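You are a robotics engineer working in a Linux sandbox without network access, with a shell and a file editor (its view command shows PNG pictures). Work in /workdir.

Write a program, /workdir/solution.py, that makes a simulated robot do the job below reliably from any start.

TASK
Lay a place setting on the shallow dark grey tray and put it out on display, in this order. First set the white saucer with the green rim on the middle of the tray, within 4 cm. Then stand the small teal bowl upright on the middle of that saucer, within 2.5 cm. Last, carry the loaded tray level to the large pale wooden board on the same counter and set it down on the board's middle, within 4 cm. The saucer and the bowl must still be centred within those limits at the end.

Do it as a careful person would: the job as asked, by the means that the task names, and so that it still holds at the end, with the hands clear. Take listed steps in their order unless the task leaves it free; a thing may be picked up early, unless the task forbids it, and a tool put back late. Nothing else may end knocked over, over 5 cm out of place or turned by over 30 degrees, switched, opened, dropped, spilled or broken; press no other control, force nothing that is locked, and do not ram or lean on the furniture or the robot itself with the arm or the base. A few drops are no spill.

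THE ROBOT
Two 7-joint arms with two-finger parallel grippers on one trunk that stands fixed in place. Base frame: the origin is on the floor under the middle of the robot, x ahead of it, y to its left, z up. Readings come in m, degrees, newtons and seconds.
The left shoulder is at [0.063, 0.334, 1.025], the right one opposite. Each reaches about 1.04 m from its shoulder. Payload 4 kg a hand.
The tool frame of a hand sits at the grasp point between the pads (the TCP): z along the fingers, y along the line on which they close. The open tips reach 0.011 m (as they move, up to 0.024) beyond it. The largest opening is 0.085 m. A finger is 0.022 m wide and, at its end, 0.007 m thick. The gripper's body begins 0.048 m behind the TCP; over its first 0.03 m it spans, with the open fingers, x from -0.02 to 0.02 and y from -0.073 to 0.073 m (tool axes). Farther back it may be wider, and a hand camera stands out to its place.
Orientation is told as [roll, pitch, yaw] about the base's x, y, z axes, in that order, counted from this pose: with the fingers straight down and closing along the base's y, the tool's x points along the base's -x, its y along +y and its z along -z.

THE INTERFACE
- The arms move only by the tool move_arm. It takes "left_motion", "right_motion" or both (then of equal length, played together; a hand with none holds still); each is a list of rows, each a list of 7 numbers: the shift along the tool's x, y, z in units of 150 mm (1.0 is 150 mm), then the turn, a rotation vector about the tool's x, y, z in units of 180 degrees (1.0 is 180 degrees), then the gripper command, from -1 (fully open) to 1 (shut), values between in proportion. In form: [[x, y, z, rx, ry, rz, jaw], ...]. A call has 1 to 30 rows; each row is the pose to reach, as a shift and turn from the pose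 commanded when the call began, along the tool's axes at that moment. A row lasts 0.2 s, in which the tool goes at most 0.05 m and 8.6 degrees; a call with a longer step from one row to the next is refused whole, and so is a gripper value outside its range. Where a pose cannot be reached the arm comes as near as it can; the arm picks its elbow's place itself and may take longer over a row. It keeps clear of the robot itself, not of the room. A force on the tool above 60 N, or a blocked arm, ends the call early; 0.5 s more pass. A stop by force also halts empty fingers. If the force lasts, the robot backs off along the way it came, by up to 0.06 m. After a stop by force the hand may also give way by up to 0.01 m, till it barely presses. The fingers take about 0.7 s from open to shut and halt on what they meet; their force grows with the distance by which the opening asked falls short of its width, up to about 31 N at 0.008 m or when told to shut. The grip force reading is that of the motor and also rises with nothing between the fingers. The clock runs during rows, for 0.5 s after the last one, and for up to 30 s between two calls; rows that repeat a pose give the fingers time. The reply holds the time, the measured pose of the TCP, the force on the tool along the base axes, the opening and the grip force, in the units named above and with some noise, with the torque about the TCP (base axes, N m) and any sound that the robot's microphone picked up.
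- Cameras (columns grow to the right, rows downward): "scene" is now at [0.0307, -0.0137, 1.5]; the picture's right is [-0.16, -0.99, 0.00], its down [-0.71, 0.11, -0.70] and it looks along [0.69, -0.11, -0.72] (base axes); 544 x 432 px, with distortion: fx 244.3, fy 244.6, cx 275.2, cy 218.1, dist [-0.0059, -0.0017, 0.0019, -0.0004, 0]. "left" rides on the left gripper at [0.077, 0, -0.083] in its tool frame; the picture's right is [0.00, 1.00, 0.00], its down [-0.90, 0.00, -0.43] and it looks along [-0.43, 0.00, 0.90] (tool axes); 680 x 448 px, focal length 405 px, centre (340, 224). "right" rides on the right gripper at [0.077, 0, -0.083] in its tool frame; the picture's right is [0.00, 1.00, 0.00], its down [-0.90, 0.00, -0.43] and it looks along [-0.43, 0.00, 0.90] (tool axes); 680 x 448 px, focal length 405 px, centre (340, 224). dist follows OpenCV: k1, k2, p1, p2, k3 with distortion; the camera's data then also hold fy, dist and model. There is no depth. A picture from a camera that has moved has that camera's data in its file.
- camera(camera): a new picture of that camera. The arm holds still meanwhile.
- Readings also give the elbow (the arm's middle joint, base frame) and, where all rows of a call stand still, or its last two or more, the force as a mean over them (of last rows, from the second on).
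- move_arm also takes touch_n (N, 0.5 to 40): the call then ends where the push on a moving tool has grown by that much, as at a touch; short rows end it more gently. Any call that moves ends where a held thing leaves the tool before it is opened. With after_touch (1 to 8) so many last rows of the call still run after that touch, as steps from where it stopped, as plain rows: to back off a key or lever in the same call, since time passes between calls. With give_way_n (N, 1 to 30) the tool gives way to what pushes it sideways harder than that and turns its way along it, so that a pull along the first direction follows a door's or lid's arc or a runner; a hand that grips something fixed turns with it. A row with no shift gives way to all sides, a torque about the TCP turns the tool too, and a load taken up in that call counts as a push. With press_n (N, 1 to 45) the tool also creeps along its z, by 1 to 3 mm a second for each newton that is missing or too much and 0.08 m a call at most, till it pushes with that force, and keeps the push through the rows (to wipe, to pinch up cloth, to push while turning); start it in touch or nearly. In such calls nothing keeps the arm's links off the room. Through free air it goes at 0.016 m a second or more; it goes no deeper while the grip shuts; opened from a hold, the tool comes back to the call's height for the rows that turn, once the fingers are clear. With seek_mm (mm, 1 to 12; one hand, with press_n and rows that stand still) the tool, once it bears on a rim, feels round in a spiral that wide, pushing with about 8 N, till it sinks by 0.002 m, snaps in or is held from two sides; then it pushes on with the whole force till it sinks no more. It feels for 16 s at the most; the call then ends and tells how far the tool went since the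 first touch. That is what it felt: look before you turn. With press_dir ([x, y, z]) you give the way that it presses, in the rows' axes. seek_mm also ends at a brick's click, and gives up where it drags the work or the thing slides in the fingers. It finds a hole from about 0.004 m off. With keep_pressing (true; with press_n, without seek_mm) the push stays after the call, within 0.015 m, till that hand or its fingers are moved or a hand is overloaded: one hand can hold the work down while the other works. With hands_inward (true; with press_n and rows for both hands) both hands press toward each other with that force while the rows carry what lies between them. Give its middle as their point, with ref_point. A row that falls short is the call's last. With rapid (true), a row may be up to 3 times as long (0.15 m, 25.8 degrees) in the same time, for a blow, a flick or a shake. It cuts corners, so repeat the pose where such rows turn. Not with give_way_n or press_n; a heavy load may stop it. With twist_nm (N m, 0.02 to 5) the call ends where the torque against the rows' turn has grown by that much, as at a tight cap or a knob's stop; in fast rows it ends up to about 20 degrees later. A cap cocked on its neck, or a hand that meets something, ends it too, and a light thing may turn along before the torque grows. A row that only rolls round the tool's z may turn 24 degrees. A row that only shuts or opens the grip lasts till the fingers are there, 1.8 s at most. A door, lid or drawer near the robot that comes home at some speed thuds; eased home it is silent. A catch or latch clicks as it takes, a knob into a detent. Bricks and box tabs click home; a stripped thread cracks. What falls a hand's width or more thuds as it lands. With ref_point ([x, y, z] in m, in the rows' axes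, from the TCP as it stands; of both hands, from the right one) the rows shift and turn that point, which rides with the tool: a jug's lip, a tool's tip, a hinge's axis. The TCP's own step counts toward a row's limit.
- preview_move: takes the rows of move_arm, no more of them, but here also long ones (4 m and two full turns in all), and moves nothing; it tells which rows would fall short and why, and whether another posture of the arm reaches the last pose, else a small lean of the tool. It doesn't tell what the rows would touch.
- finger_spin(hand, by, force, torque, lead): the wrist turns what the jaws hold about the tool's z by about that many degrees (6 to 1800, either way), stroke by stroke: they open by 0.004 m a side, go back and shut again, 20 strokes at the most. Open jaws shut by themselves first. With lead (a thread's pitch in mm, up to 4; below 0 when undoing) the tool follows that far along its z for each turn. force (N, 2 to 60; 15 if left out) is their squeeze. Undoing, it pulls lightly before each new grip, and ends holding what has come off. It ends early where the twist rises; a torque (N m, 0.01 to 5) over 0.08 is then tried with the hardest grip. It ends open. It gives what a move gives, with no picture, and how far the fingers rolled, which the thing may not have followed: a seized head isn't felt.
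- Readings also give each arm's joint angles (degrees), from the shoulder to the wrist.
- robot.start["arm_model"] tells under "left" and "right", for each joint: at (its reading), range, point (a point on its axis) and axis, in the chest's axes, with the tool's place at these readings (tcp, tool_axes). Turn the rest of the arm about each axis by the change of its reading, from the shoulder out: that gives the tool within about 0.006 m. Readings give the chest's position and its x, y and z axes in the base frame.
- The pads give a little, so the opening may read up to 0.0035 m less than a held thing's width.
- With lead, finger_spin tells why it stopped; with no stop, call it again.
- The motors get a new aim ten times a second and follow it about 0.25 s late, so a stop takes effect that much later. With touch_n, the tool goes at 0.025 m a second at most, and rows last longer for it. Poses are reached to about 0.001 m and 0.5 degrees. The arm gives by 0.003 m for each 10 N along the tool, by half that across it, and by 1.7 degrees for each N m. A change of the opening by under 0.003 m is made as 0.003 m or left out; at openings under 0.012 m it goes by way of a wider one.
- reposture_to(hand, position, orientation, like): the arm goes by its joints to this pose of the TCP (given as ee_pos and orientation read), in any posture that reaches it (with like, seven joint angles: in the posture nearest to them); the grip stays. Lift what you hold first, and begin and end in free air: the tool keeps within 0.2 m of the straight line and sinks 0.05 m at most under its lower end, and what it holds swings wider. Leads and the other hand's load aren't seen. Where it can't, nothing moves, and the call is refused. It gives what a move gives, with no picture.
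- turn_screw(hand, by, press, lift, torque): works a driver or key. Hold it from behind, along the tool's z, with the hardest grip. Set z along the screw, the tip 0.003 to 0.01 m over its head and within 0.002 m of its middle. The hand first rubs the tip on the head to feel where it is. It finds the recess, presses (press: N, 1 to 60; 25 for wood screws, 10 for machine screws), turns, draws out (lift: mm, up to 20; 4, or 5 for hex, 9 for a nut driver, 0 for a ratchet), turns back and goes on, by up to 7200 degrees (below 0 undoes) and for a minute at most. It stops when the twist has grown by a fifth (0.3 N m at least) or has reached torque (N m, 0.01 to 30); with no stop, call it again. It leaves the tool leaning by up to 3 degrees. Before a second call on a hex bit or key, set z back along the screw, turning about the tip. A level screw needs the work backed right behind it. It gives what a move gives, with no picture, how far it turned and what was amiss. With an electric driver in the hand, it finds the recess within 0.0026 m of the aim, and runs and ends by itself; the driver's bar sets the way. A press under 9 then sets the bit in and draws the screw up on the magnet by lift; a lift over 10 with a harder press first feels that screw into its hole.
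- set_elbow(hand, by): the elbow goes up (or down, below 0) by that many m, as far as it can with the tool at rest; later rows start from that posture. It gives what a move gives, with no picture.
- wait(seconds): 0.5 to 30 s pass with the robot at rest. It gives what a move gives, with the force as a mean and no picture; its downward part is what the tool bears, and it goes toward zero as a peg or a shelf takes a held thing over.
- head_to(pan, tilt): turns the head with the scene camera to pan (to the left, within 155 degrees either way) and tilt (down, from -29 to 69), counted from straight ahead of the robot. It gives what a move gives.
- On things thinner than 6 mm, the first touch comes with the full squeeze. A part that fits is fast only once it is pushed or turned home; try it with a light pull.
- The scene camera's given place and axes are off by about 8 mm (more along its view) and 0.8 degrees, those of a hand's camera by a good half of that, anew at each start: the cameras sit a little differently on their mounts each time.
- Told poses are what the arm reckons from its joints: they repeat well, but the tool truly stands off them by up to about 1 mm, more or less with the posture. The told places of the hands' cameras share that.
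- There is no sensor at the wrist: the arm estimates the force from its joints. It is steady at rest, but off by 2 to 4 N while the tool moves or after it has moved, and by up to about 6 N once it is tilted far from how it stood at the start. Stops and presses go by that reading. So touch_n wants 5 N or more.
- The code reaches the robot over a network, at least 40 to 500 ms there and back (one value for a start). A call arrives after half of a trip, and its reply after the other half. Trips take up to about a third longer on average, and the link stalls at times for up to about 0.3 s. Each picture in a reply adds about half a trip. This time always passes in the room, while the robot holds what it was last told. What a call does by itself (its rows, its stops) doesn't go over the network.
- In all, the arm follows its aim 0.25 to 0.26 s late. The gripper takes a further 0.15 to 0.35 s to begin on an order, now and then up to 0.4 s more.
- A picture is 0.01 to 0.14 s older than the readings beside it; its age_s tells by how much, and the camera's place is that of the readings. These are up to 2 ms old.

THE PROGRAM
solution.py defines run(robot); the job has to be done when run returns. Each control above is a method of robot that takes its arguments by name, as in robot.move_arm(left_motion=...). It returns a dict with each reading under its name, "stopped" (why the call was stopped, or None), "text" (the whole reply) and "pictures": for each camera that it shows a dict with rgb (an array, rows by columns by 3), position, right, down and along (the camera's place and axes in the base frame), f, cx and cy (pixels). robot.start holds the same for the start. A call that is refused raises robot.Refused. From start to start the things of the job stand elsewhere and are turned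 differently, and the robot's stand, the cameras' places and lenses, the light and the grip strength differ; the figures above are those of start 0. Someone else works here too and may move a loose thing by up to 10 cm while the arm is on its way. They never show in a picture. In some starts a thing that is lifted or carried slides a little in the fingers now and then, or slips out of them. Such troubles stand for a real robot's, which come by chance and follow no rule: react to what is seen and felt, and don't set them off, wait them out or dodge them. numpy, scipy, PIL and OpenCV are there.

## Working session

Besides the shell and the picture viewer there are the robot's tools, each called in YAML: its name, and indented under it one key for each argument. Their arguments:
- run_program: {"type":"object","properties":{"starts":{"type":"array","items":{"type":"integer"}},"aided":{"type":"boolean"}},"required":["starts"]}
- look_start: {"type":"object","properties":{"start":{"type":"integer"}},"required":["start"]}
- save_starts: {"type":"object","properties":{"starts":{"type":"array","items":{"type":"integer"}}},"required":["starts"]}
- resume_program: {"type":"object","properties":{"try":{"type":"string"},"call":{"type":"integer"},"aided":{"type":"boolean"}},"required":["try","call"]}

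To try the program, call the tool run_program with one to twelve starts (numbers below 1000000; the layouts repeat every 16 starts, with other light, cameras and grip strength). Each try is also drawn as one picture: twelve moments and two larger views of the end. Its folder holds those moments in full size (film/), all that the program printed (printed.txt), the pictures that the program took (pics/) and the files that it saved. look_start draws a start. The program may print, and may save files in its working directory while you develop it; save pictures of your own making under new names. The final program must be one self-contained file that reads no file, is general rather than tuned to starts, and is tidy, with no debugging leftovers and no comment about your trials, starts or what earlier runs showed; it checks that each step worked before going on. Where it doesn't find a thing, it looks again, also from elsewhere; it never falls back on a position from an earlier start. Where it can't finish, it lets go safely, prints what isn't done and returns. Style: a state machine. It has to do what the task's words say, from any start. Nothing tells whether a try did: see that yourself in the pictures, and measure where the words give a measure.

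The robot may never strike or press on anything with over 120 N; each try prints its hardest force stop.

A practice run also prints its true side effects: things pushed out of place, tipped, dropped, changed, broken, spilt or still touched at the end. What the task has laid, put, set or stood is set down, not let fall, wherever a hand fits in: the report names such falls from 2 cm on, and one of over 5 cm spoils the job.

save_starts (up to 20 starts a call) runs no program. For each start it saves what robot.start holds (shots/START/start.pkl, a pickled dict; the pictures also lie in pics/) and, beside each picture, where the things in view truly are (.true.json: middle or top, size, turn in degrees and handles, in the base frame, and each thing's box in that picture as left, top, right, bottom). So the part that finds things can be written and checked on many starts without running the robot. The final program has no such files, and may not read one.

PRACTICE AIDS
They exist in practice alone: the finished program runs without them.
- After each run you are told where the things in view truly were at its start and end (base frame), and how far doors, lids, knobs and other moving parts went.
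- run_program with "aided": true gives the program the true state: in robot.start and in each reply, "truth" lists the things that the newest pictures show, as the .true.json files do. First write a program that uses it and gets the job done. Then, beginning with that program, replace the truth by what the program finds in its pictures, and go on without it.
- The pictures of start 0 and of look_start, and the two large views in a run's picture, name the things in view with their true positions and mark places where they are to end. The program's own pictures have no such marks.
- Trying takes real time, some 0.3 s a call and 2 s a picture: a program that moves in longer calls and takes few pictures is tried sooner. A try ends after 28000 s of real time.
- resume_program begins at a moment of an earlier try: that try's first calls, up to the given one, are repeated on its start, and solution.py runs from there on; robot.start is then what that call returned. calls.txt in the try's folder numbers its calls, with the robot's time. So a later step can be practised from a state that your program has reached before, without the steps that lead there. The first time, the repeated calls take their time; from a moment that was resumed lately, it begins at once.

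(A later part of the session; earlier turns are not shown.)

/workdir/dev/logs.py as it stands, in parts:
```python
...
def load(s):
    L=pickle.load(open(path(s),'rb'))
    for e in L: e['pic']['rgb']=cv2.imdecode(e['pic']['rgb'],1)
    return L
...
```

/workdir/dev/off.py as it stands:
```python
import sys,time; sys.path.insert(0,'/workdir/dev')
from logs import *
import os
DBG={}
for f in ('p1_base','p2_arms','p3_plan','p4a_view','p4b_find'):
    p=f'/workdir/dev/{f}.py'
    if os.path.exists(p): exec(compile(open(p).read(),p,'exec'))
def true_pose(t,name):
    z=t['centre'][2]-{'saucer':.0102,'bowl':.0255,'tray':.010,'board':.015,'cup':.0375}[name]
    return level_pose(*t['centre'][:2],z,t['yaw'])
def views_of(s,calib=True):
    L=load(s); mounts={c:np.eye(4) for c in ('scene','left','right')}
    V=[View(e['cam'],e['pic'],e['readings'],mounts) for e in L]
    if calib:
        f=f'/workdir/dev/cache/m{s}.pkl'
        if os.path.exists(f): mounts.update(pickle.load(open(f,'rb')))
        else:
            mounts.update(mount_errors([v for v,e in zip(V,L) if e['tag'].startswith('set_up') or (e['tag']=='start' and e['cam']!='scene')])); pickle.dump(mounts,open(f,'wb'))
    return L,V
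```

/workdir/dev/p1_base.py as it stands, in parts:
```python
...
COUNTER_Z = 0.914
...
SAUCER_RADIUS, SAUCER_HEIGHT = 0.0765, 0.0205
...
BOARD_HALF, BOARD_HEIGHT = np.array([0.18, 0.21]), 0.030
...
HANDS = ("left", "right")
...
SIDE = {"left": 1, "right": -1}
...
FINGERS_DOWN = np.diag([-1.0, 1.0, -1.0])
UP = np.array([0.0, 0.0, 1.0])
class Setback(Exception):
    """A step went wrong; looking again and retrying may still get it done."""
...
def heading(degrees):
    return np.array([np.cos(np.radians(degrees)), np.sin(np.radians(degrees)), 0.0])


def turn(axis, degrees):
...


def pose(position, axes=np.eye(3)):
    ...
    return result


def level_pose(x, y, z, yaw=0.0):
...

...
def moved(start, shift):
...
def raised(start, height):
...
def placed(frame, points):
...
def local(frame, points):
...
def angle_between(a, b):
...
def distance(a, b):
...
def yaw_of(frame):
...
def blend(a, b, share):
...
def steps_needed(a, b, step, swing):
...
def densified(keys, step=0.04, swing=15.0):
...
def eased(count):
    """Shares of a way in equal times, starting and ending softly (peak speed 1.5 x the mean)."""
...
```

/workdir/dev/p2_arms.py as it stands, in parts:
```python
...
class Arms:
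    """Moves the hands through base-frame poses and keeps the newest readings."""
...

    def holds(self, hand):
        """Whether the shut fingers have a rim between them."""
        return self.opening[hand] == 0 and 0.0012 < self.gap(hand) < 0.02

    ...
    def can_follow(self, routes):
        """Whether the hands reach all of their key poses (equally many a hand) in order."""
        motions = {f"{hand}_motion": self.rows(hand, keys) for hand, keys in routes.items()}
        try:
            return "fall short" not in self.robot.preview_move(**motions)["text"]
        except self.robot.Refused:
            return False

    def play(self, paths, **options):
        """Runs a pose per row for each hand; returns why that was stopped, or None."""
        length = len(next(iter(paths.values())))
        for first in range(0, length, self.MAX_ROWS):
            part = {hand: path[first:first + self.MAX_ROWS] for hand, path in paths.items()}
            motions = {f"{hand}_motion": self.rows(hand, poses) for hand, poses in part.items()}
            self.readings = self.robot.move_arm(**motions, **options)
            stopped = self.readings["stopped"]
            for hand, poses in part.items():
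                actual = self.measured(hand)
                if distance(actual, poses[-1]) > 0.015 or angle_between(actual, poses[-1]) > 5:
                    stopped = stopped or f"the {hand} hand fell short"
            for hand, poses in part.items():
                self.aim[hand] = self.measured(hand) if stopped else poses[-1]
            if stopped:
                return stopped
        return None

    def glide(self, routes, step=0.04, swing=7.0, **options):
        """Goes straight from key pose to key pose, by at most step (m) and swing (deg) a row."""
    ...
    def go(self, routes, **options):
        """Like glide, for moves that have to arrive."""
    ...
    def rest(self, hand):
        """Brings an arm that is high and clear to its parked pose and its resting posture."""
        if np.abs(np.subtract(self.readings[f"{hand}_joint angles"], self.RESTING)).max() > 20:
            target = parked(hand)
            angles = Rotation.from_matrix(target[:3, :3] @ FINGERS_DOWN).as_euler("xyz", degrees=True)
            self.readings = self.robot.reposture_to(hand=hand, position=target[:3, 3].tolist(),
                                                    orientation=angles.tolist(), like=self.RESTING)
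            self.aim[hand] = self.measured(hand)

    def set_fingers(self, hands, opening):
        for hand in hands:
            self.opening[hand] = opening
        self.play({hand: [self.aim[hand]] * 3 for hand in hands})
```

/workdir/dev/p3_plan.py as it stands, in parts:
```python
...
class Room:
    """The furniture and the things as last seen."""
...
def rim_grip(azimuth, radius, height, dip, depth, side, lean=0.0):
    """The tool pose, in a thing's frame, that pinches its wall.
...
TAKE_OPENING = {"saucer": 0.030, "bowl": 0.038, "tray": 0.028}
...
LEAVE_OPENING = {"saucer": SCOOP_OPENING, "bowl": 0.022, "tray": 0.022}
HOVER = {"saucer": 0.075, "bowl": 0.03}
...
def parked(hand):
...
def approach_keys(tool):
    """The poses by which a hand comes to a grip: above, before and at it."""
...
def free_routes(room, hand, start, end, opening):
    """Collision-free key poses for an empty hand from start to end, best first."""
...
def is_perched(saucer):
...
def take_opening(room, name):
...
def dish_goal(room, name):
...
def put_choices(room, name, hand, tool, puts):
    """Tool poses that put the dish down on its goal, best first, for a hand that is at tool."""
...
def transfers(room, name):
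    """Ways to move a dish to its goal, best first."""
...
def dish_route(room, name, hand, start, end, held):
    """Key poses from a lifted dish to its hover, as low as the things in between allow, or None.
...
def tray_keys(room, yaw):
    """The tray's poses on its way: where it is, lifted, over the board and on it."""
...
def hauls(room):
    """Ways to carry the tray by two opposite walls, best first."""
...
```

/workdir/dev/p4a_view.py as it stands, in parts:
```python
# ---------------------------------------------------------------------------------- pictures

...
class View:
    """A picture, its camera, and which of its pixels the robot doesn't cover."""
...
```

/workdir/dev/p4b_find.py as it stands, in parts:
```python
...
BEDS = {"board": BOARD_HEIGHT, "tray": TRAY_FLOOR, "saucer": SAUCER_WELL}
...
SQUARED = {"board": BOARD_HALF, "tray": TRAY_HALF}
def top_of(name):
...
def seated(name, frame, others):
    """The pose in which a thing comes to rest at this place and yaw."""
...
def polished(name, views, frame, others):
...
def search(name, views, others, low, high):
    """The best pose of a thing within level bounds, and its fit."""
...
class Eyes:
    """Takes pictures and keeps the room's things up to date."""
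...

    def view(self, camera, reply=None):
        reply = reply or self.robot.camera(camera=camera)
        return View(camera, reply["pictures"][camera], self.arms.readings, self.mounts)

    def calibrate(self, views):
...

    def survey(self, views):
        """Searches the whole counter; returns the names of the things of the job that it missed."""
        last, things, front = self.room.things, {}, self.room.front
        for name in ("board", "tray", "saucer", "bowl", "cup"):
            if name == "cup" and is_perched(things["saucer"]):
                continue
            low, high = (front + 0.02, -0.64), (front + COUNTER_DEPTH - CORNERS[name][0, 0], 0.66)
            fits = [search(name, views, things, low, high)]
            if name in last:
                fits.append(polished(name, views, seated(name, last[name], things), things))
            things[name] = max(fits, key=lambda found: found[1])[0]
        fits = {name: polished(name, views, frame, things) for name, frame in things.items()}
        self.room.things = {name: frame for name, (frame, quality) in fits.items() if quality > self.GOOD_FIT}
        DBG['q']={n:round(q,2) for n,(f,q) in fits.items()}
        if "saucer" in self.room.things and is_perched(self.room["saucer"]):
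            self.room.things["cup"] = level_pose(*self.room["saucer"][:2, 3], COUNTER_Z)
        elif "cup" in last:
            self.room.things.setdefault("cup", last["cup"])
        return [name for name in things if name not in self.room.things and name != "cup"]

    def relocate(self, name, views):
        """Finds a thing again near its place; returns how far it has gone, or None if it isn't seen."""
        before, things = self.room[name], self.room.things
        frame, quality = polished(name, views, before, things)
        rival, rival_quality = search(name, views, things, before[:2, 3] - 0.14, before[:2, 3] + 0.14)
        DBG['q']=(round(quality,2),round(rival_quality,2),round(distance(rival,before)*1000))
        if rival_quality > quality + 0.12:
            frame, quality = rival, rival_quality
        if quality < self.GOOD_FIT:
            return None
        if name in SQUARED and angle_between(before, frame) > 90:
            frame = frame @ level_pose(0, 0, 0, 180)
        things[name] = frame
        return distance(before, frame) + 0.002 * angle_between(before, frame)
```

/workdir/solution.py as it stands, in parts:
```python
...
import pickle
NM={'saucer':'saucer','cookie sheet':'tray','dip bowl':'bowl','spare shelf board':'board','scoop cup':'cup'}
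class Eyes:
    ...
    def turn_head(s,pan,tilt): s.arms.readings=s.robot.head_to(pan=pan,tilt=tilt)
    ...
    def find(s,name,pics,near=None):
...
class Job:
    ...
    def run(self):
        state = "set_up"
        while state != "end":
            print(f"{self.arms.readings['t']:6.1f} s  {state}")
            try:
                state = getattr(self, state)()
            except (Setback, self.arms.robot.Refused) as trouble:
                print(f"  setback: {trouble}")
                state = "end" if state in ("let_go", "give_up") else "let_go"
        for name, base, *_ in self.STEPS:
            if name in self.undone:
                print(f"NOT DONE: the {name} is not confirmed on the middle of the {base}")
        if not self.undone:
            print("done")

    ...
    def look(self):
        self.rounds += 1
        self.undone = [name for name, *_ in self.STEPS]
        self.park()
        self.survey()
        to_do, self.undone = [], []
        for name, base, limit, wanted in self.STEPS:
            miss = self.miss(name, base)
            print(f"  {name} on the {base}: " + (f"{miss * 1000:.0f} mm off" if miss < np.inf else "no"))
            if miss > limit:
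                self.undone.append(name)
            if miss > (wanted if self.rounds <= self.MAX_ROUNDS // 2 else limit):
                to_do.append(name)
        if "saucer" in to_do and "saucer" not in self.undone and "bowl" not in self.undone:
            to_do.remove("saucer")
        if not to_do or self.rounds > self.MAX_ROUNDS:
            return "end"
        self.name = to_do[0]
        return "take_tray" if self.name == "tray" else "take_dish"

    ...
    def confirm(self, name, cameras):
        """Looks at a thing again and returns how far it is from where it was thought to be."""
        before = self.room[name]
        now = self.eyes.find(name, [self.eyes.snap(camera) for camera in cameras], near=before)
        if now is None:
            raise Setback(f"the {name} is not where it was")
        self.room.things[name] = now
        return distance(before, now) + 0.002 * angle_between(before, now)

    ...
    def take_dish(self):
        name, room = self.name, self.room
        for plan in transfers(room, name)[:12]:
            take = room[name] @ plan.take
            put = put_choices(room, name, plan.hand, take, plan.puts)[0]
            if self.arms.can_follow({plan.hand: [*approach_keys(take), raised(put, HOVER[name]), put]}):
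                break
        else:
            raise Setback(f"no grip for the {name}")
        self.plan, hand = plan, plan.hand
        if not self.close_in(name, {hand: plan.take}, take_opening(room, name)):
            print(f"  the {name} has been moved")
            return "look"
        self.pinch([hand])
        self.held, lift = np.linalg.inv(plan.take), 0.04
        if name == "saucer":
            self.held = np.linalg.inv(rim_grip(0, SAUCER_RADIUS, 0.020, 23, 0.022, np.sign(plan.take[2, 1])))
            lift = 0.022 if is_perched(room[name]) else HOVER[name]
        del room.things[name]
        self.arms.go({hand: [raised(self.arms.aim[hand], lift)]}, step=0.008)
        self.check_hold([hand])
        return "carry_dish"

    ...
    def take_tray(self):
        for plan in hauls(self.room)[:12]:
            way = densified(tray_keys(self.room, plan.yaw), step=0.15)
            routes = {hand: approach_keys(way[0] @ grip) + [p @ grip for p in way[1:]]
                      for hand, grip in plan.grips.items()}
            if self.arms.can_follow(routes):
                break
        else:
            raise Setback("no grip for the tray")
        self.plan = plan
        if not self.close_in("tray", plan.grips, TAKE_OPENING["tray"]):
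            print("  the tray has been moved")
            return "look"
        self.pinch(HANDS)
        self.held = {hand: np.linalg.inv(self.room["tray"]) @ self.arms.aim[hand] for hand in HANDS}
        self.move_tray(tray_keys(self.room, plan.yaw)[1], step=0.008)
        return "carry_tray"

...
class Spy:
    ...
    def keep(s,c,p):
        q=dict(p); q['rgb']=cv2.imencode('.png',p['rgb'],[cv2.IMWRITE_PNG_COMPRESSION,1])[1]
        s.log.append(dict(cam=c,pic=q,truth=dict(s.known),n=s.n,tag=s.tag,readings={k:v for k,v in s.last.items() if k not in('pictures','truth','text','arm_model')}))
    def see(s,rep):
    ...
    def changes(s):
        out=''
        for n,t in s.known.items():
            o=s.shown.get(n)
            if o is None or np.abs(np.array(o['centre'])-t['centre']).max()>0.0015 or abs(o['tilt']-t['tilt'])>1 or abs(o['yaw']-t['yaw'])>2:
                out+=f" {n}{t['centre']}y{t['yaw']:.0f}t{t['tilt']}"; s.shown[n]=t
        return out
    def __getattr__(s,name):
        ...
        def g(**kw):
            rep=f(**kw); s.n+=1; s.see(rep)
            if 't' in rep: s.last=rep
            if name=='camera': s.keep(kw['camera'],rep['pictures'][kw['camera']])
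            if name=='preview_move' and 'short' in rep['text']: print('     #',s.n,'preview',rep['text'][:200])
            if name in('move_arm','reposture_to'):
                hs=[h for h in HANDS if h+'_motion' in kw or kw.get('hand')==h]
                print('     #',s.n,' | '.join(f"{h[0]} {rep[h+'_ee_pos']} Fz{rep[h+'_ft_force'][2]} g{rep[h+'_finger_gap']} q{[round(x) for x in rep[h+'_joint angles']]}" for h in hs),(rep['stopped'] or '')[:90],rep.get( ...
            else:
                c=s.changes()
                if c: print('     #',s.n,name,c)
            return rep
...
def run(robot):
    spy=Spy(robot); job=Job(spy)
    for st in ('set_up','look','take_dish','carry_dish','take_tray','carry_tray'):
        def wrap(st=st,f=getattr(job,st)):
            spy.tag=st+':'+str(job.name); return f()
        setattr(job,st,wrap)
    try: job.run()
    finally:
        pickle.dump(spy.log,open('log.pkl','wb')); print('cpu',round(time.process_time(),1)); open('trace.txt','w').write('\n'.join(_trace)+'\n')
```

View /workdir/pics/a.png

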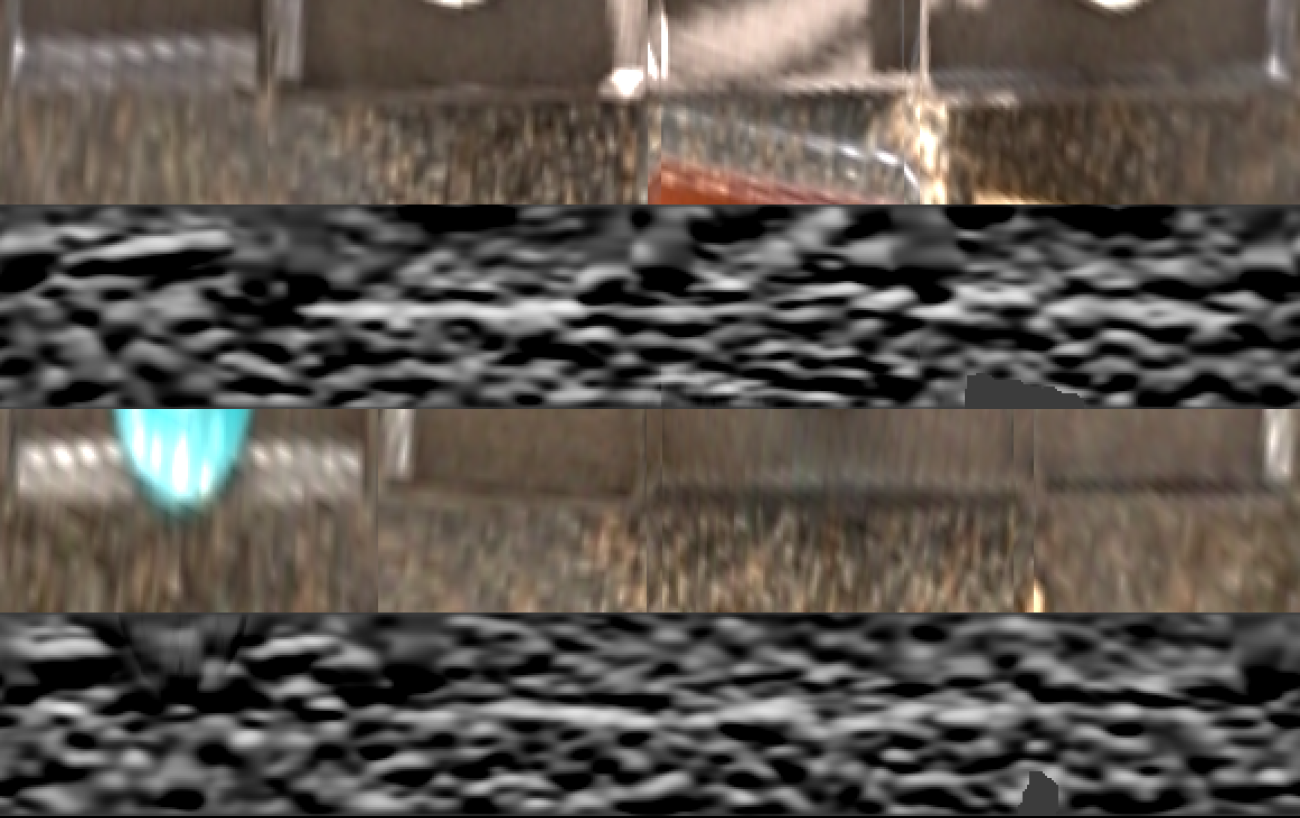

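```bash
cd /workdir/dev; export OMP_NUM_THREADS=1 OPENBLAS_NUM_THREADS=1; python3 - <<'E'
p='p4b_find.py'; t=open(p).read()
t=t.replace('''            fits = [search(name, views, things, low, high)]
            if name in last:
                fits.append(polished(name, views, seated(name, last[name], things), things))
            things[name] = max(fits, key=lambda found: found[1])[0]
''','''            things[name], _ = self.find(name, views, things, last.get(name), low, high)
''')
t=t.replace('''        frame, quality = polished(name, views, before, things)
        rival, rival_quality = search(name, views, things, before[:2, 3] - 0.14, before[:2, 3] + 0.14)
        DBG['q']=(round(quality,2),round(rival_quality,2),round(distance(rival,before)*1000))
        if rival_quality > quality + 0.12:
            frame, quality = rival, rival_quality
        if quality < self.GOOD_FIT:
            return None
        if name in SQUARED and angle_between(before, frame) > 90:
            frame = frame @ level_pose(0, 0, 0, 180)
''','''        frame, quality = self.find(name, views, things, before, before[:2, 3] - 0.14, before[:2, 3] + 0.14)
        if quality < self.GOOD_FIT:
            return None
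''')
t=t.replace('''    def survey(self, views):''','''    def find(self, name, views, others, last, low, high):
        """A thing's pose and its fit: about the last one, unless another is clearly better."""
        frame, quality = search(name, views, others, low, high)
        DBG['log'].append([name,None,round(quality,2)])
        if last is None:
            return frame, quality
        kept, kept_quality = polished(name, views, seated(name, last, others), others)
        DBG['log'][-1][1]=round(kept_quality,2)
        if kept_quality > max(quality - 0.12, self.GOOD_FIT):
            return kept, kept_quality
        return frame @ level_pose(0, 0, 0, 180 * (angle_between(last, frame) > 90)), quality

    def survey(self, views):''')
open(p,'w').write(t)
E
sed -i 's/^DBG={}/DBG={"log":[]}/' off.py
cat > p5_job.py <<'E'
# ----------------------------------------------------------------------------- state machine

class Job:
    """The states of the job. Each state's method returns the name of the next state."""

    MAX_ROUNDS = 16
    # What is laid on what, the limit of the task, and the offset above which it is redone (m).
    STEPS = (("saucer", "tray", 0.04, 0.028), ("bowl", "saucer", 0.025, 0.015),
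             ("tray", "board", 0.04, 0.025))
    # Where the hands look from: x, the y between them, and the pitch and yaw of the left one.
    TURNED_VIEWS = ((0.44, 0.17, 0, 0), (0.50, 0.17, 20, 90))
    FORWARD_VIEWS = ((0.47, 0.17, 25, 180), (0.57, 0.17, 45, 180), (0.52, -0.17, 35, 180))

    def __init__(self, robot):
        self.robot, self.arms, self.room = robot, Arms(robot), Room()
        self.eyes = Eyes(robot, self.arms, self.room)
        self.rounds = self.closer_looks = 0
        self.undone = [name for name, *_ in self.STEPS]
        self.name = self.plan = self.held = self.put = None

    def run(self):
        state = "set_up"
        while state != "end":
            print(f"{self.arms.readings['t']:6.1f} s  {state}")
            try:
                state = getattr(self, state)()
            except (Setback, self.robot.Refused) as trouble:
                print(f"  setback: {trouble}")
                state = "end" if state == "let_go" else "let_go"
        for name, base, *_ in self.STEPS:
            if name in self.undone:
                print(f"NOT DONE: the {name} is not confirmed on the middle of the {base}")
        if not self.undone:
            print("done")

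    # Looking and choosing.

    def set_up(self):
        """Calibrates the cameras on the counter's pattern and finds the things."""
        self.arms.turn_head(-5, 45)
        views = self.sweep(self.TURNED_VIEWS + self.FORWARD_VIEWS, 0.0)
        self.arms.go({hand: [parked(hand)] for hand in HANDS})
        self.park()
        views.append(self.eyes.view("scene"))
        self.eyes.calibrate(views)
        return "look_closer" if self.eyes.survey(views) else "choose"

    def sweep(self, stations, aside):
        views = []
        for x, y, pitch, yaw in stations:
            axes = {hand: turn([0, 1, 0], -pitch) @ turn(UP, yaw * SIDE[hand]) @ FINGERS_DOWN for hand in HANDS}
            self.arms.go({hand: [pose([x, y + aside + 0.18 * SIDE[hand], 1.145], axes[hand])] for hand in HANDS})
            views += [self.eyes.view(hand) for hand in HANDS]
        return views

    def look(self):
        """The scene camera alone will do as long as the faint tray is where it is expected."""
        self.park()
        expected = self.room["tray"]
        missing = self.eyes.survey([self.eyes.view("scene")])
        return "look_closer" if missing or distance(self.room["tray"], expected) > 0.01 else "choose"

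    def look_closer(self):
        """Looks with the hands too, from other places each time."""
        self.park()
        views = self.sweep(self.FORWARD_VIEWS, (0.0, 0.06, -0.06)[self.closer_looks % 3])
        self.closer_looks += 1
        self.park()
        missing = self.eyes.survey(views + [self.eyes.view("scene")])
        if missing:
            raise Setback(f"not found: {', '.join(missing)}")
        return "choose"

    def choose(self):
        self.rounds += 1
        to_do, self.undone = [], []
        for name, base, limit, wanted in self.STEPS:
            miss = self.miss(name, base)
            print(f"  {name} on the {base}: " + (f"{miss * 1000:.0f} mm off" if miss < np.inf else "no"))
            if miss > limit:
                self.undone.append(name)
            if miss > (wanted if self.rounds <= self.MAX_ROUNDS // 2 else limit):
                to_do.append(name)
        if "saucer" in to_do and "saucer" not in self.undone and self.miss("bowl", "saucer") < np.inf:
            to_do.remove("saucer")
        if not to_do or self.rounds > self.MAX_ROUNDS:
            return "end"
        self.name = to_do[0]
        return "take_tray" if self.name == "tray" else "take_dish"

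    def miss(self, name, base):
        """How far a thing is from the middle of its base; infinite if it doesn't rest flat on it."""
        x, y, z = local(self.room[base], self.room[name][:3, 3])
        flat = self.room[name][:3, 2] @ self.room[base][:3, 2] > np.cos(np.radians(8))
        return np.hypot(x, y) if abs(z - BEDS[base]) < 0.006 and flat and np.hypot(x, y) < 0.15 else np.inf

    def displacement(self, name, hands):
        """Looks at a thing again: how far it is from where it was; infinite if it isn't seen."""
        gone = self.eyes.relocate(name, [self.eyes.view(camera) for camera in ("scene", *hands)])
        return np.inf if gone is None else gone

    # Moving empty hands.

    def travel(self, targets):
        routes = {}
        for hand, target in targets.items():
            choices = free_routes(self.room, hand, self.arms.aim[hand], target, self.arms.opening[hand])
            routes[hand] = next((r for r in choices if self.arms.can_follow({hand: r})), None)
            if routes[hand] is None:
                raise Setback(f"no free way for the {hand} hand")
        self.arms.go(routes)

    def park(self):
        away = {hand: parked(hand) for hand in HANDS if distance(self.arms.aim[hand], parked(hand)) > 0.02}
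        if away:
            self.travel(away)
        for hand in HANDS:
            self.arms.rest(hand)

    def close_in(self, name, grips, opening):
        """Brings open fingers around a thing's rim, looking on the way; False if it has moved."""
        def key(index):
            return {hand: [approach_keys(self.room[name] @ grip)[index]] for hand, grip in grips.items()}

        self.arms.opening.update({hand: opening for hand in grips})
        self.travel({hand: keys[0] for hand, keys in key(0).items()})
        if self.displacement(name, grips) > 0.02:
            return False
        self.arms.go(key(1), step=0.02, touch_n=12)
        if self.displacement(name, grips) > 0.012:
            self.arms.go({hand: [raised(self.arms.aim[hand], 0.06)] for hand in grips})
            return False
        before, at = key(1), key(2)
        stopped = self.arms.glide({hand: before[hand] + at[hand] for hand in grips}, step=0.005, touch_n=7)
        if stopped and any(distance(self.arms.aim[hand], at[hand][0]) > 0.005 for hand in grips):
            raise Setback(f"the fingers met something on the way to the {name}")
        return True

    def pinch(self, hands):
        self.arms.set_fingers(hands, 0)
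        self.check_hold(hands)

    def check_hold(self, hands):
        if not all(self.arms.holds(hand) for hand in hands):
            raise Setback(f"the {self.name} is not in the fingers")

    def back_off(self, hands):
        keys = {hand: approach_keys(self.arms.aim[hand]) for hand in hands}
        self.arms.glide({hand: [keys[hand][1]] for hand in hands}, step=0.012)
        self.arms.glide({hand: [keys[hand][0]] for hand in hands}, step=0.025)

    # The saucer and the bowl.

    def take_dish(self):
        name, room = self.name, self.room
        for plan in transfers(room, name)[:12]:
            take = room[name] @ plan.take
            put = put_choices(room, name, plan.hand, take, plan.puts)[0]
            if self.arms.can_follow({plan.hand: [*approach_keys(take), raised(put, HOVER[name]), put]}):
                break
        else:
            raise Setback(f"no grip for the {name}")
        self.plan, hand = plan, plan.hand
        if not self.close_in(name, {hand: plan.take}, take_opening(room, name)):
            print(f"  the {name} is not where it was")
            return "look_closer"
        self.pinch([hand])
        self.held, lift = np.linalg.inv(plan.take), 0.04
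        if name == "saucer":
            self.held = np.linalg.inv(rim_grip(0, SAUCER_RADIUS, 0.020, 23, 0.022, np.sign(plan.take[2, 1])))
            lift = 0.022 if is_perched(room[name]) else HOVER[name]
        self.arms.go({hand: [raised(self.arms.aim[hand], lift)]}, step=0.008)
        self.check_hold([hand])
        return "carry_dish"

    def carry_dish(self):
        name, hand = self.name, self.plan.hand
        base = "tray" if name == "saucer" else "saucer"
        for _ in range(4):
            start, goal = self.arms.aim[hand], dish_goal(self.room, name)
            for put in put_choices(self.room, name, hand, start, self.plan.puts)[:6]:
                keys = dish_route(self.room, name, hand, start, raised(put, HOVER[name]), self.held)
                if keys and self.arms.can_follow({hand: keys + [put]}):
                    break
            else:
                raise Setback(f"no way to the {base}")
            self.arms.go({hand: keys}, step=0.02, swing=4)
            self.check_hold([hand])
            self.room.things[name] = self.arms.aim[hand] @ self.held
            gone = self.displacement(base, [hand])
            if gone < 0.015:
                self.put = moved(put, dish_goal(self.room, name)[:3, 3] - goal[:3, 3])
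                return "lay_saucer" if name == "saucer" else "stand_bowl"
            print(f"  the {base} is not where it was")
            self.arms.go({hand: [raised(self.arms.aim[hand], 0.02)]}, step=0.01)
            for thing in ("tray", "saucer")[:1 + (name == "bowl")]:
                self.displacement(thing, [hand])
        raise Setback(f"the {base} isn't found")

    def lay_saucer(self):
        """Touches down with the far edge, then lets the near rim ride down on the lower finger."""
        hand = self.plan.hand
        self.arms.go({hand: [raised(self.put, HOVER["saucer"])]}, step=0.01)
        self.arms.glide({hand: [raised(self.put, 0.028)]}, step=0.005, touch_n=9)
        self.arms.set_fingers([hand], LEAVE_OPENING["saucer"])
        self.arms.glide({hand: [self.put]}, step=0.004, touch_n=6)
        return "leave_dish"

    def stand_bowl(self):
        hand = self.plan.hand
        self.arms.go({hand: [raised(self.put, HOVER["bowl"])]}, step=0.01)
        self.arms.glide({hand: [raised(self.put, -0.004)]}, step=0.003, touch_n=5)
        self.arms.set_fingers([hand], LEAVE_OPENING["bowl"])
        return "leave_dish"

    def leave_dish(self):
        self.room.things[self.name] = dish_goal(self.room, self.name)
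        self.back_off([self.plan.hand])
        return "look"

    # The tray.

    def take_tray(self):
        for plan in hauls(self.room)[:12]:
            way = densified(tray_keys(self.room, plan.yaw), step=0.15)
            routes = {hand: approach_keys(way[0] @ grip) + [p @ grip for p in way[1:]]
                      for hand, grip in plan.grips.items()}
            if self.arms.can_follow(routes):
                break
        else:
            raise Setback("no grip for the tray")
        self.plan = plan
        if not self.close_in("tray", plan.grips, TAKE_OPENING["tray"]):
            print("  the tray is not where it was")
            return "look_closer"
        self.pinch(HANDS)
        self.held = {hand: np.linalg.inv(self.room["tray"]) @ self.arms.aim[hand] for hand in HANDS}
        self.move_tray(tray_keys(self.room, plan.yaw)[1], step=0.008)
        return "carry_tray"

    def move_tray(self, end, step):
        start = self.room["tray"]
        way = [blend(start, end, s) for s in eased(int(1.5 * steps_needed(start, end, step, 4)) + 1)]
        stopped = self.arms.play({hand: [p @ grip for p in way + [end]] for hand, grip in self.held.items()})
        self.follow_tray()
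        if stopped:
            raise Setback(stopped)
        self.check_hold(HANDS)

    def follow_tray(self):
        """Moves the tray and its load in the room to where the hands have taken them."""
        now = blend(*(self.arms.aim[hand] @ np.linalg.inv(grip) for hand, grip in self.held.items()), 0.5)
        change = now @ np.linalg.inv(self.room["tray"])
        self.room.things.update({name: change @ self.room[name] for name in ("tray", "saucer", "bowl")})

    def carry_tray(self):
        for _ in range(4):
            over, down = tray_keys(self.room, self.plan.yaw)[2:]
            if not self.arms.can_follow({h: [over @ grip, down @ grip] for h, grip in self.held.items()}):
                raise Setback("the board is out of reach with this grip")
            self.move_tray(over, step=0.028)
            if self.displacement("board", HANDS) < 0.012:
                return "lower_tray"
            print("  the board is not where it was")
        raise Setback("the board isn't found")

    def lower_tray(self):
        """Lowers both hands till a touch, then a hand that is still high by itself."""
        down = raised(tray_keys(self.room, self.plan.yaw)[3], -0.002)
        ends = {hand: down @ grip for hand, grip in self.held.items()}
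        self.arms.glide({hand: [end] for hand, end in ends.items()}, step=0.003, touch_n=7)
        for hand, end in ends.items():
            if self.arms.aim[hand][2, 3] > end[2, 3] + 0.005 and self.arms.load(hand) > 2:
                self.arms.glide({hand: [end]}, step=0.002, touch_n=5)
        self.follow_tray()
        self.arms.set_fingers(HANDS, LEAVE_OPENING["tray"])
        self.back_off(HANDS)
        return "look"

    # Trouble.

    def let_go(self):
        """Sets down whatever is held, opens, and brings the hands up clear of the things."""
        self.rounds += 1
        holding = [hand for hand in HANDS if self.arms.holds(hand)]
        shut = [hand for hand in HANDS if self.arms.opening[hand] == 0]
        if holding:
            self.sink(holding, 0.15)
        if shut:
            self.arms.set_fingers(shut, LEAVE_OPENING[self.name])
        if holding and self.name == "saucer":
            self.sink(holding, 0.03)
        low = [hand for hand in HANDS if self.arms.aim[hand][2, 3] < COUNTER_Z + 0.16]
        if low:
            self.back_off(low)
        if self.rounds > self.MAX_ROUNDS:
            return "end"
        return "set_up" if self.room.front is None else "look_closer"

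    def sink(self, hands, depth):
        self.arms.glide({hand: [raised(self.arms.aim[hand], -depth)] for hand in hands}, step=0.004, touch_n=6)


def run(robot):
    Job(robot).run()
E
python3 - <<'E'
p='p2_arms.py'; t=open(p).read()
t=t.replace('''    def holds(self, hand):''','''    def load(self, hand):
        return -self.readings[f"{hand}_ft_force"][2]

    def holds(self, hand):''')
t=t.replace('''    def set_fingers(''','''    def turn_head(self, pan, tilt):
        self.readings = self.robot.head_to(pan=pan, tilt=tilt)

    def set_fingers(''')
open(p,'w').write(t)
p='p4b_find.py'; t=open(p).read()
t=t.replace('''    def view(self, camera, reply=None):
        reply = reply or self.robot.camera(camera=camera)
        return View(camera, reply["pictures"][camera], self.arms.readings, self.mounts)''','''    def view(self, camera):
        picture = self.robot.camera(camera=camera)["pictures"][camera]
        return View(camera, picture, self.arms.readings, self.mounts)''')
open(p,'w').write(t)
E
cat > spy.py <<'E'


import pickle, time, builtins, traceback
DBG={'log':[]}
_NM={'saucer':'saucer','cookie sheet':'tray','dip bowl':'bowl','spare shelf board':'board','scoop cup':'cup'}
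_trace=[]
def print(*a):
    line=' '.join(str(x) for x in a); _trace.append(line)
    if any(k in line for k in ('setback','where it was','NOT DONE','cpu','BAD','Traceback','look_closer')) or line=='done': builtins.print(line[:170])
class Spy:
    def __init__(s,r):
        s.r=r; s.start=r.start; s.Refused=r.Refused; s.known={}; s.log=[]; s.last=r.start; s.n=0; s.tag='start'; s.shown={}
        s.see(r.start); s.first=dict(s.known)
    def keep(s,c,p):
        q=dict(p); q['rgb']=cv2.imencode('.png',p['rgb'],[cv2.IMWRITE_PNG_COMPRESSION,1])[1]
        s.log.append(dict(cam=c,pic=q,truth=dict(s.known),n=s.n,tag=s.tag,readings={k:v for k,v in s.last.items() if k not in('pictures','truth','text','arm_model')}))
    def see(s,rep):
        for t in rep.get('truth') or []:
            if t['name'] in _NM: s.known[_NM[t['name']]]=t
    def changes(s):
        out=''
        for n,t in s.known.items():
            o=s.shown.get(n)
            if o is None or np.abs(np.array(o['centre'])-t['centre']).max()>0.0015 or abs(o['tilt']-t['tilt'])>1 or abs(o['yaw']-t['yaw'])>2:
                out+=f" {n}{t['centre']}y{t['yaw']:.0f}t{t['tilt']}"; s.shown[n]=t
        return out
    def __getattr__(s,name):
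        f=getattr(s.r,name)
        def g(**kw):
            rep=f(**kw); s.n+=1; s.see(rep)
            if 't' in rep: s.last=rep
            if name=='camera': s.keep(kw['camera'],rep['pictures'][kw['camera']])
            if name=='preview_move' and 'short' in rep['text']: print('     #',s.n,'preview',rep['text'][:200])
            if name in('move_arm','reposture_to'):
                hs=[h for h in HANDS if h+'_motion' in kw or kw.get('hand')==h]
                print('     #',s.n,' | '.join(f"{h[0]} {rep[h+'_ee_pos']} Fz{rep[h+'_ft_force'][2]} g{rep[h+'_finger_gap']} q{[round(x) for x in rep[h+'_joint angles']]}" for h in hs),(rep['stopped'] or '')[15:60],rep.get('sound') or '',s.changes())
            else:
                c=s.changes()
                if c: print('     #',s.n,name,c)
            return rep
        return g
def _report(spy,job,names):
    out=[]
    for n,a,b in DBG['log']:
        e=''
        if n in job.room.things:
            f=job.room[n]; c=placed(f,UP*top_of(n)/2)
            if n in spy.known:
                d=np.linalg.norm(c-spy.known[n]['centre'])*1000; e=f'{d:.1f}mm'+(' BAD' if d>9 else '')
                if n in SQUARED: e+=f"/{(yaw_of(f)-spy.known[n]['yaw']+90)%180-90:.1f}d"
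            else: e=str(np.round(c,3).tolist())
        else: e='none BAD'
        out.append(f'{n}({a},{b}) {e}')
    DBG['log'].clear(); print('     eyes',len(spy.log),'; '.join(out))
def instrument(robot):
    spy=Spy(robot); job=Job(spy)
    for st in ('set_up','look','look_closer','take_dish','carry_dish','take_tray','carry_tray'):
        def wrap(st=st,f=getattr(job,st)):
            spy.tag=st+':'+str(job.name); return f()
        setattr(job,st,wrap)
    for st in ('survey','relocate'):
        def wrap(*a,f=getattr(job.eyes,st)):
            r=f(*a); _report(spy,job,None); return r
        setattr(job.eyes,st,wrap)
    return spy,job
def run(robot):
    spy,job=instrument(robot)
    if 'experiment' in globals(): experiment(spy,job)
    try: job.run()
    except Exception: print(traceback.format_exc())
    finally:
        pickle.dump(spy.log,open('log.pkl','wb')); print('cpu',round(time.process_time(),1)); open('trace.txt','w').write('\n'.join(_trace)+'\n')
E
cat > build.sh <<'E'
cd /workdir/dev; cat p1_base.py p2_arms.py p3_plan.py p4a_view.py p4b_find.py p5_job.py spy.py $1 > ../solution.py; python3 -c "import ast;ast.parse(open('/workdir/solution.py').read())"
E
sh build.sh
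```

```text
(no output)
```

run_program:
  starts: [16,18]
  aided: true

```text
start 16: the program ran to its end; ended at 191 s after 98 calls; force stops 0; side effects: none; picture: runs/014_start16/film.png
truly, at the start (base frame, m): saucer middle [0.52, 0.25, 0.999], turned -90.0 degrees; cookie sheet middle [0.724, -0.108, 0.924], turned -98.0 degrees; dip bowl middle [0.594, 0.418, 0.94], turned 37.0 degrees; spare shelf board middle [0.564, -0.486, 0.929], turned 2.0 degrees; scoop cup middle [0.52, 0.25, 0.952], turned -90.0 degrees
truly, at the end (base frame, m): saucer middle [0.56, -0.487, 0.958], turned -117.0 degrees; cookie sheet middle [0.563, -0.487, 0.954], turned -113.0 degrees; dip bowl middle [0.558, -0.486, 0.982], turned 7.0 degrees; spare shelf board middle [0.564, -0.486, 0.929], turned 2.0 degrees; slow cooker lid middle [0.715, 0.765, 1.152], turned -90.0 degrees
truly, parts that move: cutlery stack top drawer slides from 0 (shut) to 410 (open) mm: 0 at the start, 0 to 0 on the way, 0 at the end; end cabinet drawer slides from 0 (shut) to 410 (open) mm: 0 at the start, 0 to 0 on the way, 0 at the end; slow cooker off button slides from 0 (shut) to 2 (open) mm: -0 at the start, -0 to -0 on the way, -0 at the end; cutlery stack middle drawer slides from 0 (shut) to 410 (open) mm: 0 at the start, 0 to 0 on the way, 0 at the end; erase button slides from 0 (shut) to 2 (open) mm: -0 at the start, -0 to -0 on the way, -0 at the end; play button slides from 0 (shut) to 2 (open) mm: -0 at the start, -0 to -0 on the way, -0 at the end
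done
cpu 31.8

start 18: the program ran to its end; ended at 234 s after 134 calls; force stops 0; side effects: none; picture: runs/014_start18/film.png
truly, at the start (base frame, m): saucer middle [0.47, 0.3, 0.999], turned -90.0 degrees; cookie sheet middle [0.613, 0.023, 0.924], turned -87.0 degrees; dip bowl middle [0.582, 0.243, 0.94], turned 82.0 degrees; spare shelf board middle [0.555, -0.346, 0.929], turned 105.0 degrees; scoop cup middle [0.47, 0.3, 0.952], turned -90.0 degrees; cutlery stack top drawer middle [0.572, 0.434, 0.759], slid to 0.0 (shut 0.0, open 0.41)
truly, at the end (base frame, m): saucer middle [0.557, -0.344, 0.958], turned -123.0 degrees; cookie sheet middle [0.555, -0.345, 0.954], turned -100.0 degrees; dip bowl middle [0.556, -0.342, 0.982], turned 67.0 degrees; spare shelf board middle [0.555, -0.346, 0.929], turned 105.0 degrees; slow cooker off button middle [0.505, 0.784, 0.998], slid to -0.0 (shut 0.0, open 0.002); scoop cup middle [0.47, 0.3, 0.952], turned -90.0 degrees; slow cooker lid middle [0.665, 0.815, 1.152], turned -90.0 degrees
truly, parts that move: cutlery stack top drawer slides from 0 (shut) to 410 (open) mm: 0 at the start, 0 to 0 on the way, 0 at the end; end cabinet drawer slides from 0 (shut) to 410 (open) mm: 0 at the start, 0 to 0 on the way, 0 at the end; slow cooker off button slides from 0 (shut) to 2 (open) mm: -0 at the start, -0 to -0 on the way, -0 at the end
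  setback: stopped in row 19 (right hand): the held thing left the tool; the commanded pose is now the measured one
 158.7 s  look_closer
done
cpu 44.0
```

```bash
cd /workdir; grep eyes runs/014_start16/trace.txt | cut -c1-220; sed -n '/carry_tray/,$p' runs/014_start18/trace.txt | sed -E 's/ q\[[^]]*\]//g' | cut -c1-270 | grep -v "1\.14[0-9]*\] \|1\.2[12][0-9]*\] "
```

```text
     eyes 11 board(None,0.75) 1.0mm/0.0d; tray(None,0.75) 0.7mm/0.1d; saucer(None,0.88) 0.2mm; bowl(None,0.81) 1.5mm
     eyes 13 saucer(0.69,0.69) 0.8mm
     eyes 15 saucer(0.63,0.63) 1.4mm
     eyes 17 tray(0.69,0.7) 0.7mm/0.1d
     eyes 18 board(0.68,0.68) 0.0mm/0.0d; tray(0.64,0.64) 0.7mm/0.1d; saucer(0.84,0.83) 0.7mm; bowl(0.65,0.65) 1.5mm; cup(0.65,0.65) 0.9mm
     eyes 20 bowl(0.78,0.78) 1.1mm
     eyes 22 bowl(0.79,0.78) 0.9mm
     eyes 24 saucer(0.87,0.87) 0.7mm
     eyes 25 board(0.68,0.68) 0.0mm/0.0d; tray(0.64,0.65) 0.7mm/0.1d; saucer(0.54,0.54) 1.6mm; bowl(0.62,0.63) 1.7mm; cup(0.66,0.66) 0.9mm
     eyes 28 tray(0.77,0.76) 0.0mm/0.3d
     eyes 31 tray(0.82,0.82) 0.0mm/0.3d
     eyes 34 board(0.68,0.68) 0.5mm/0.2d
     eyes 35 board(0.62,0.63) 0.0mm/0.0d; tray(0.45,0.45) 2.1mm/0.1d; saucer(0.61,0.61) 2.4mm; bowl(0.66,0.66) 2.8mm; cup(0.66,0.66) 0.9mm
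 147.1 s  carry_tray
     # 83 l [0.5365, -0.1987, 0.9907] Fz-10.0 g0.0033 | r [0.5634, -0.4329, 0.9934] Fz0.5 g0.0 19 (right hand): the held thing left the tool   saucer[0.563, -0.317, 0.963]y-122t3 tray[0.561, -0.318, 0.959]y-100t3 bowl[0.562, -0.316, 0.987]y67t3
  setback: stopped in row 19 (right hand): the held thing left the tool; the commanded pose is now the measured one
 151.6 s  let_go
     # 84 l [0.5364, -0.1981, 0.9803] Fz-8.0 g0.0033 5 (left hand): the force on the tool changed    saucer[0.562, -0.317, 0.958]y-123t0 tray[0.561, -0.318, 0.954]y-100t0 bowl[0.562, -0.315, 0.982]y67t0
     # 85 l [0.5365, -0.1982, 0.9803] Fz-4.8 g0.0221 | r [0.5633, -0.4331, 0.993] Fz0.7 g0.0221   
     # 86 l [0.5045, -0.1924, 1.0187] Fz-4.0 g0.0221 | r [0.5423, -0.4284, 1.0384] Fz0.5 g0.0221   
     # 87 l [0.505, -0.1926, 1.0845] Fz-3.9 g0.0221 | r [0.5431, -0.4285, 1.0842] Fz0.7 g0.0221   
 158.7 s  look_closer
     eyes 38 board(0.72,0.73) 0.7mm/-0.3d; tray(0.67,0.67) 0.7mm/-0.3d; saucer(0.76,0.76) 2.0mm; bowl(0.82,0.82) 1.1mm; cup(0.69,0.69) 0.9mm
 186.7 s  choose
  saucer on the tray: 3 mm off
  bowl on the saucer: 1 mm off
  tray on the board: 29 mm off
 186.7 s  take_tray
     # 111 l [0.5021, -0.1909, 1.081] Fz-5.0 g0.0281 | r [0.5634, -0.4341, 1.0838] Fz-0.1 g0.0281   
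     eyes 41 tray(0.84,0.84) 0.7mm/0.0d
     # 115 l [0.5017, -0.1913, 1.0113] Fz-4.1 g0.0281 | r [0.565, -0.4334, 1.0247] Fz1.7 g0.0281   
     eyes 44 tray(0.81,0.81) 1.6mm/0.0d
     # 119 l [0.5339, -0.1957, 0.9734] Fz-3.1 g0.0281 | r [0.5738, -0.4335, 0.9759] Fz1.4 g0.0281   
     # 120 l [0.5338, -0.196, 0.9737] Fz-3.8 g0.0026 | r [0.5738, -0.4338, 0.9761] Fz0.9 g0.0026    saucer[0.563, -0.315, 0.958]y-123t0 tray[0.561, -0.316, 0.954]y-100t0 bowl[0.562, -0.313, 0.982]y67t0
     # 121 l [0.5342, -0.1962, 0.9891] Fz-8.9 g0.0026 | r [0.5741, -0.4339, 0.9919] Fz-5.1 g0.0026    saucer[0.563, -0.315, 0.974]y-123t0 tray[0.561, -0.316, 0.97]y-100t0 bowl[0.562, -0.313, 0.997]y67t0
 216.2 s  carry_tray
     # 123 l [0.5279, -0.225, 0.9892] Fz-8.6 g0.0026 | r [0.5664, -0.4629, 0.9919] Fz-4.1 g0.0026    saucer[0.556, -0.344, 0.974]y-123t0 tray[0.555, -0.345, 0.97]y-101t0 bowl[0.555, -0.342, 0.997]y66t0
     eyes 47 board(0.82,0.82) 0.7mm/-0.7d
 218.1 s  lower_tray
     # 127 l [0.5283, -0.2246, 0.9736] Fz-6.4 g0.0026 | r [0.5671, -0.4625, 0.9761] Fz-0.8 g0.0026 8 (right hand): the force on the tool changed   saucer[0.557, -0.344, 0.958]y-123t0 tray[0.555, -0.345, 0.954]y-100t0 bowl[0.556, -0.342, 0.982]y67t0
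     # 128 l [0.5283, -0.2246, 0.9735] Fz-4.2 g0.0221 | r [0.5671, -0.4624, 0.9761] Fz1.7 g0.0221   
     # 129 l [0.4967, -0.2187, 1.0115] Fz-4.3 g0.0221 | r [0.5582, -0.4616, 1.0251] Fz-1.5 g0.0221   
     # 130 l [0.4967, -0.2189, 1.0837] Fz-5.2 g0.0221 | r [0.5585, -0.4612, 1.0846] Fz-0.9 g0.0221   
 227.2 s  look
     eyes 48 board(0.59,0.6) 0.7mm/-0.3d; tray(0.54,0.54) 4.3mm/-0.7d; saucer(0.52,0.53) 2.4mm; bowl(0.62,0.63) 2.4mm; cup(0.61,0.61) 0.5mm
 233.2 s  choose
  saucer on the tray: 2 mm off
  bowl on the saucer: 3 mm off
  tray on the board: 5 mm off
done
cpu 44.0
```

View /workdir/runs/014_start18/film.png

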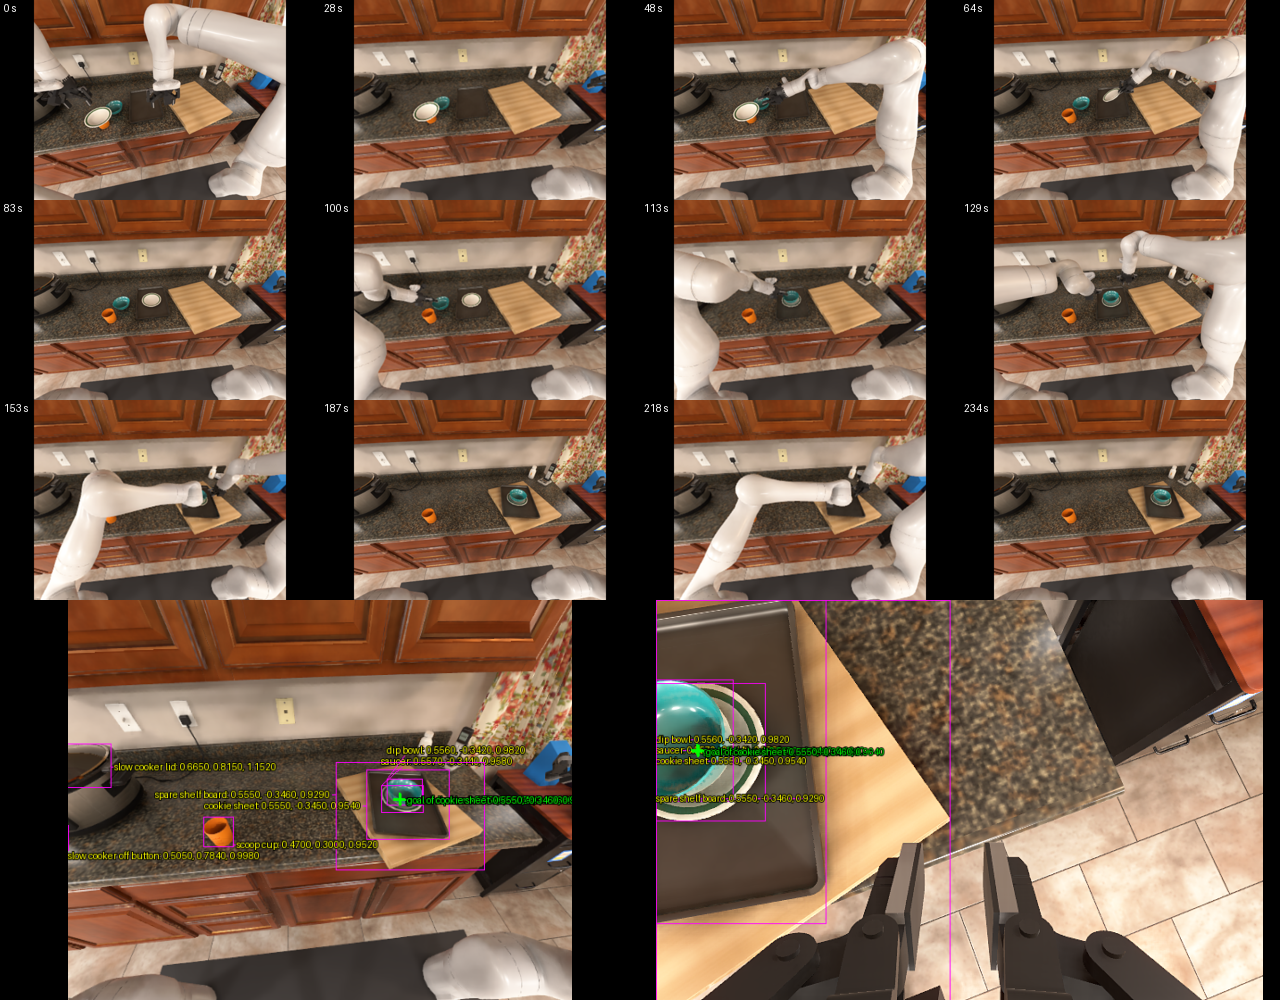

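```bash
cd /workdir/dev; python3 - <<'E'
p='p2_arms.py'; t=open(p).read()
t=t.replace('''    def load(self, hand):
        return -self.readings[f"{hand}_ft_force"][2]

''',''); open(p,'w').write(t)
p='p5_job.py'; t=open(p).read()
t=t.replace(" and self.arms.load(hand) > 2:",":"); open(p,'w').write(t)
E
cat > x1.py <<'E'

def experiment(spy,job):
    done=set(); lay,stand,carry=job.lay_saucer,job.stand_bowl,job.carry_tray
    def lay2():
        if 's' not in done:
            done.add('s'); d=job.room['tray'][:3,1]; d=d*np.sign(d@(job.put[:3,3]-job.room['tray'][:3,3]))*-1
            job.put=moved(job.put,d*0.05)
        return lay()
    def stand2():
        if 'b' not in done: done.add('b'); job.put=moved(job.put,heading(1000*job.put[0,3])*0.024)
        return stand()
    def carry2():
        if 't' in done: return carry()
        done.add('t'); a=job.room['tray']; over=tray_keys(job.room,job.plan.yaw)[2]
        for s in np.arange(0,1,.02):
            p=blend(a,over,s)
            if (BOARD_HALF-np.abs(local(job.room['board'],p[:3,3])[:2])).min()>-0.04: break
        job.move_tray(p,step=.028); job.arms.set_fingers(['left' if int(a[0,3]*100)%2 else 'right'],0.02)
        raise Setback('forced slip')
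    job.lay_saucer,job.stand_bowl,job.carry_tray=lay2,stand2,carry2
E
sh build.sh x1.py
```

```text
(no output)
```

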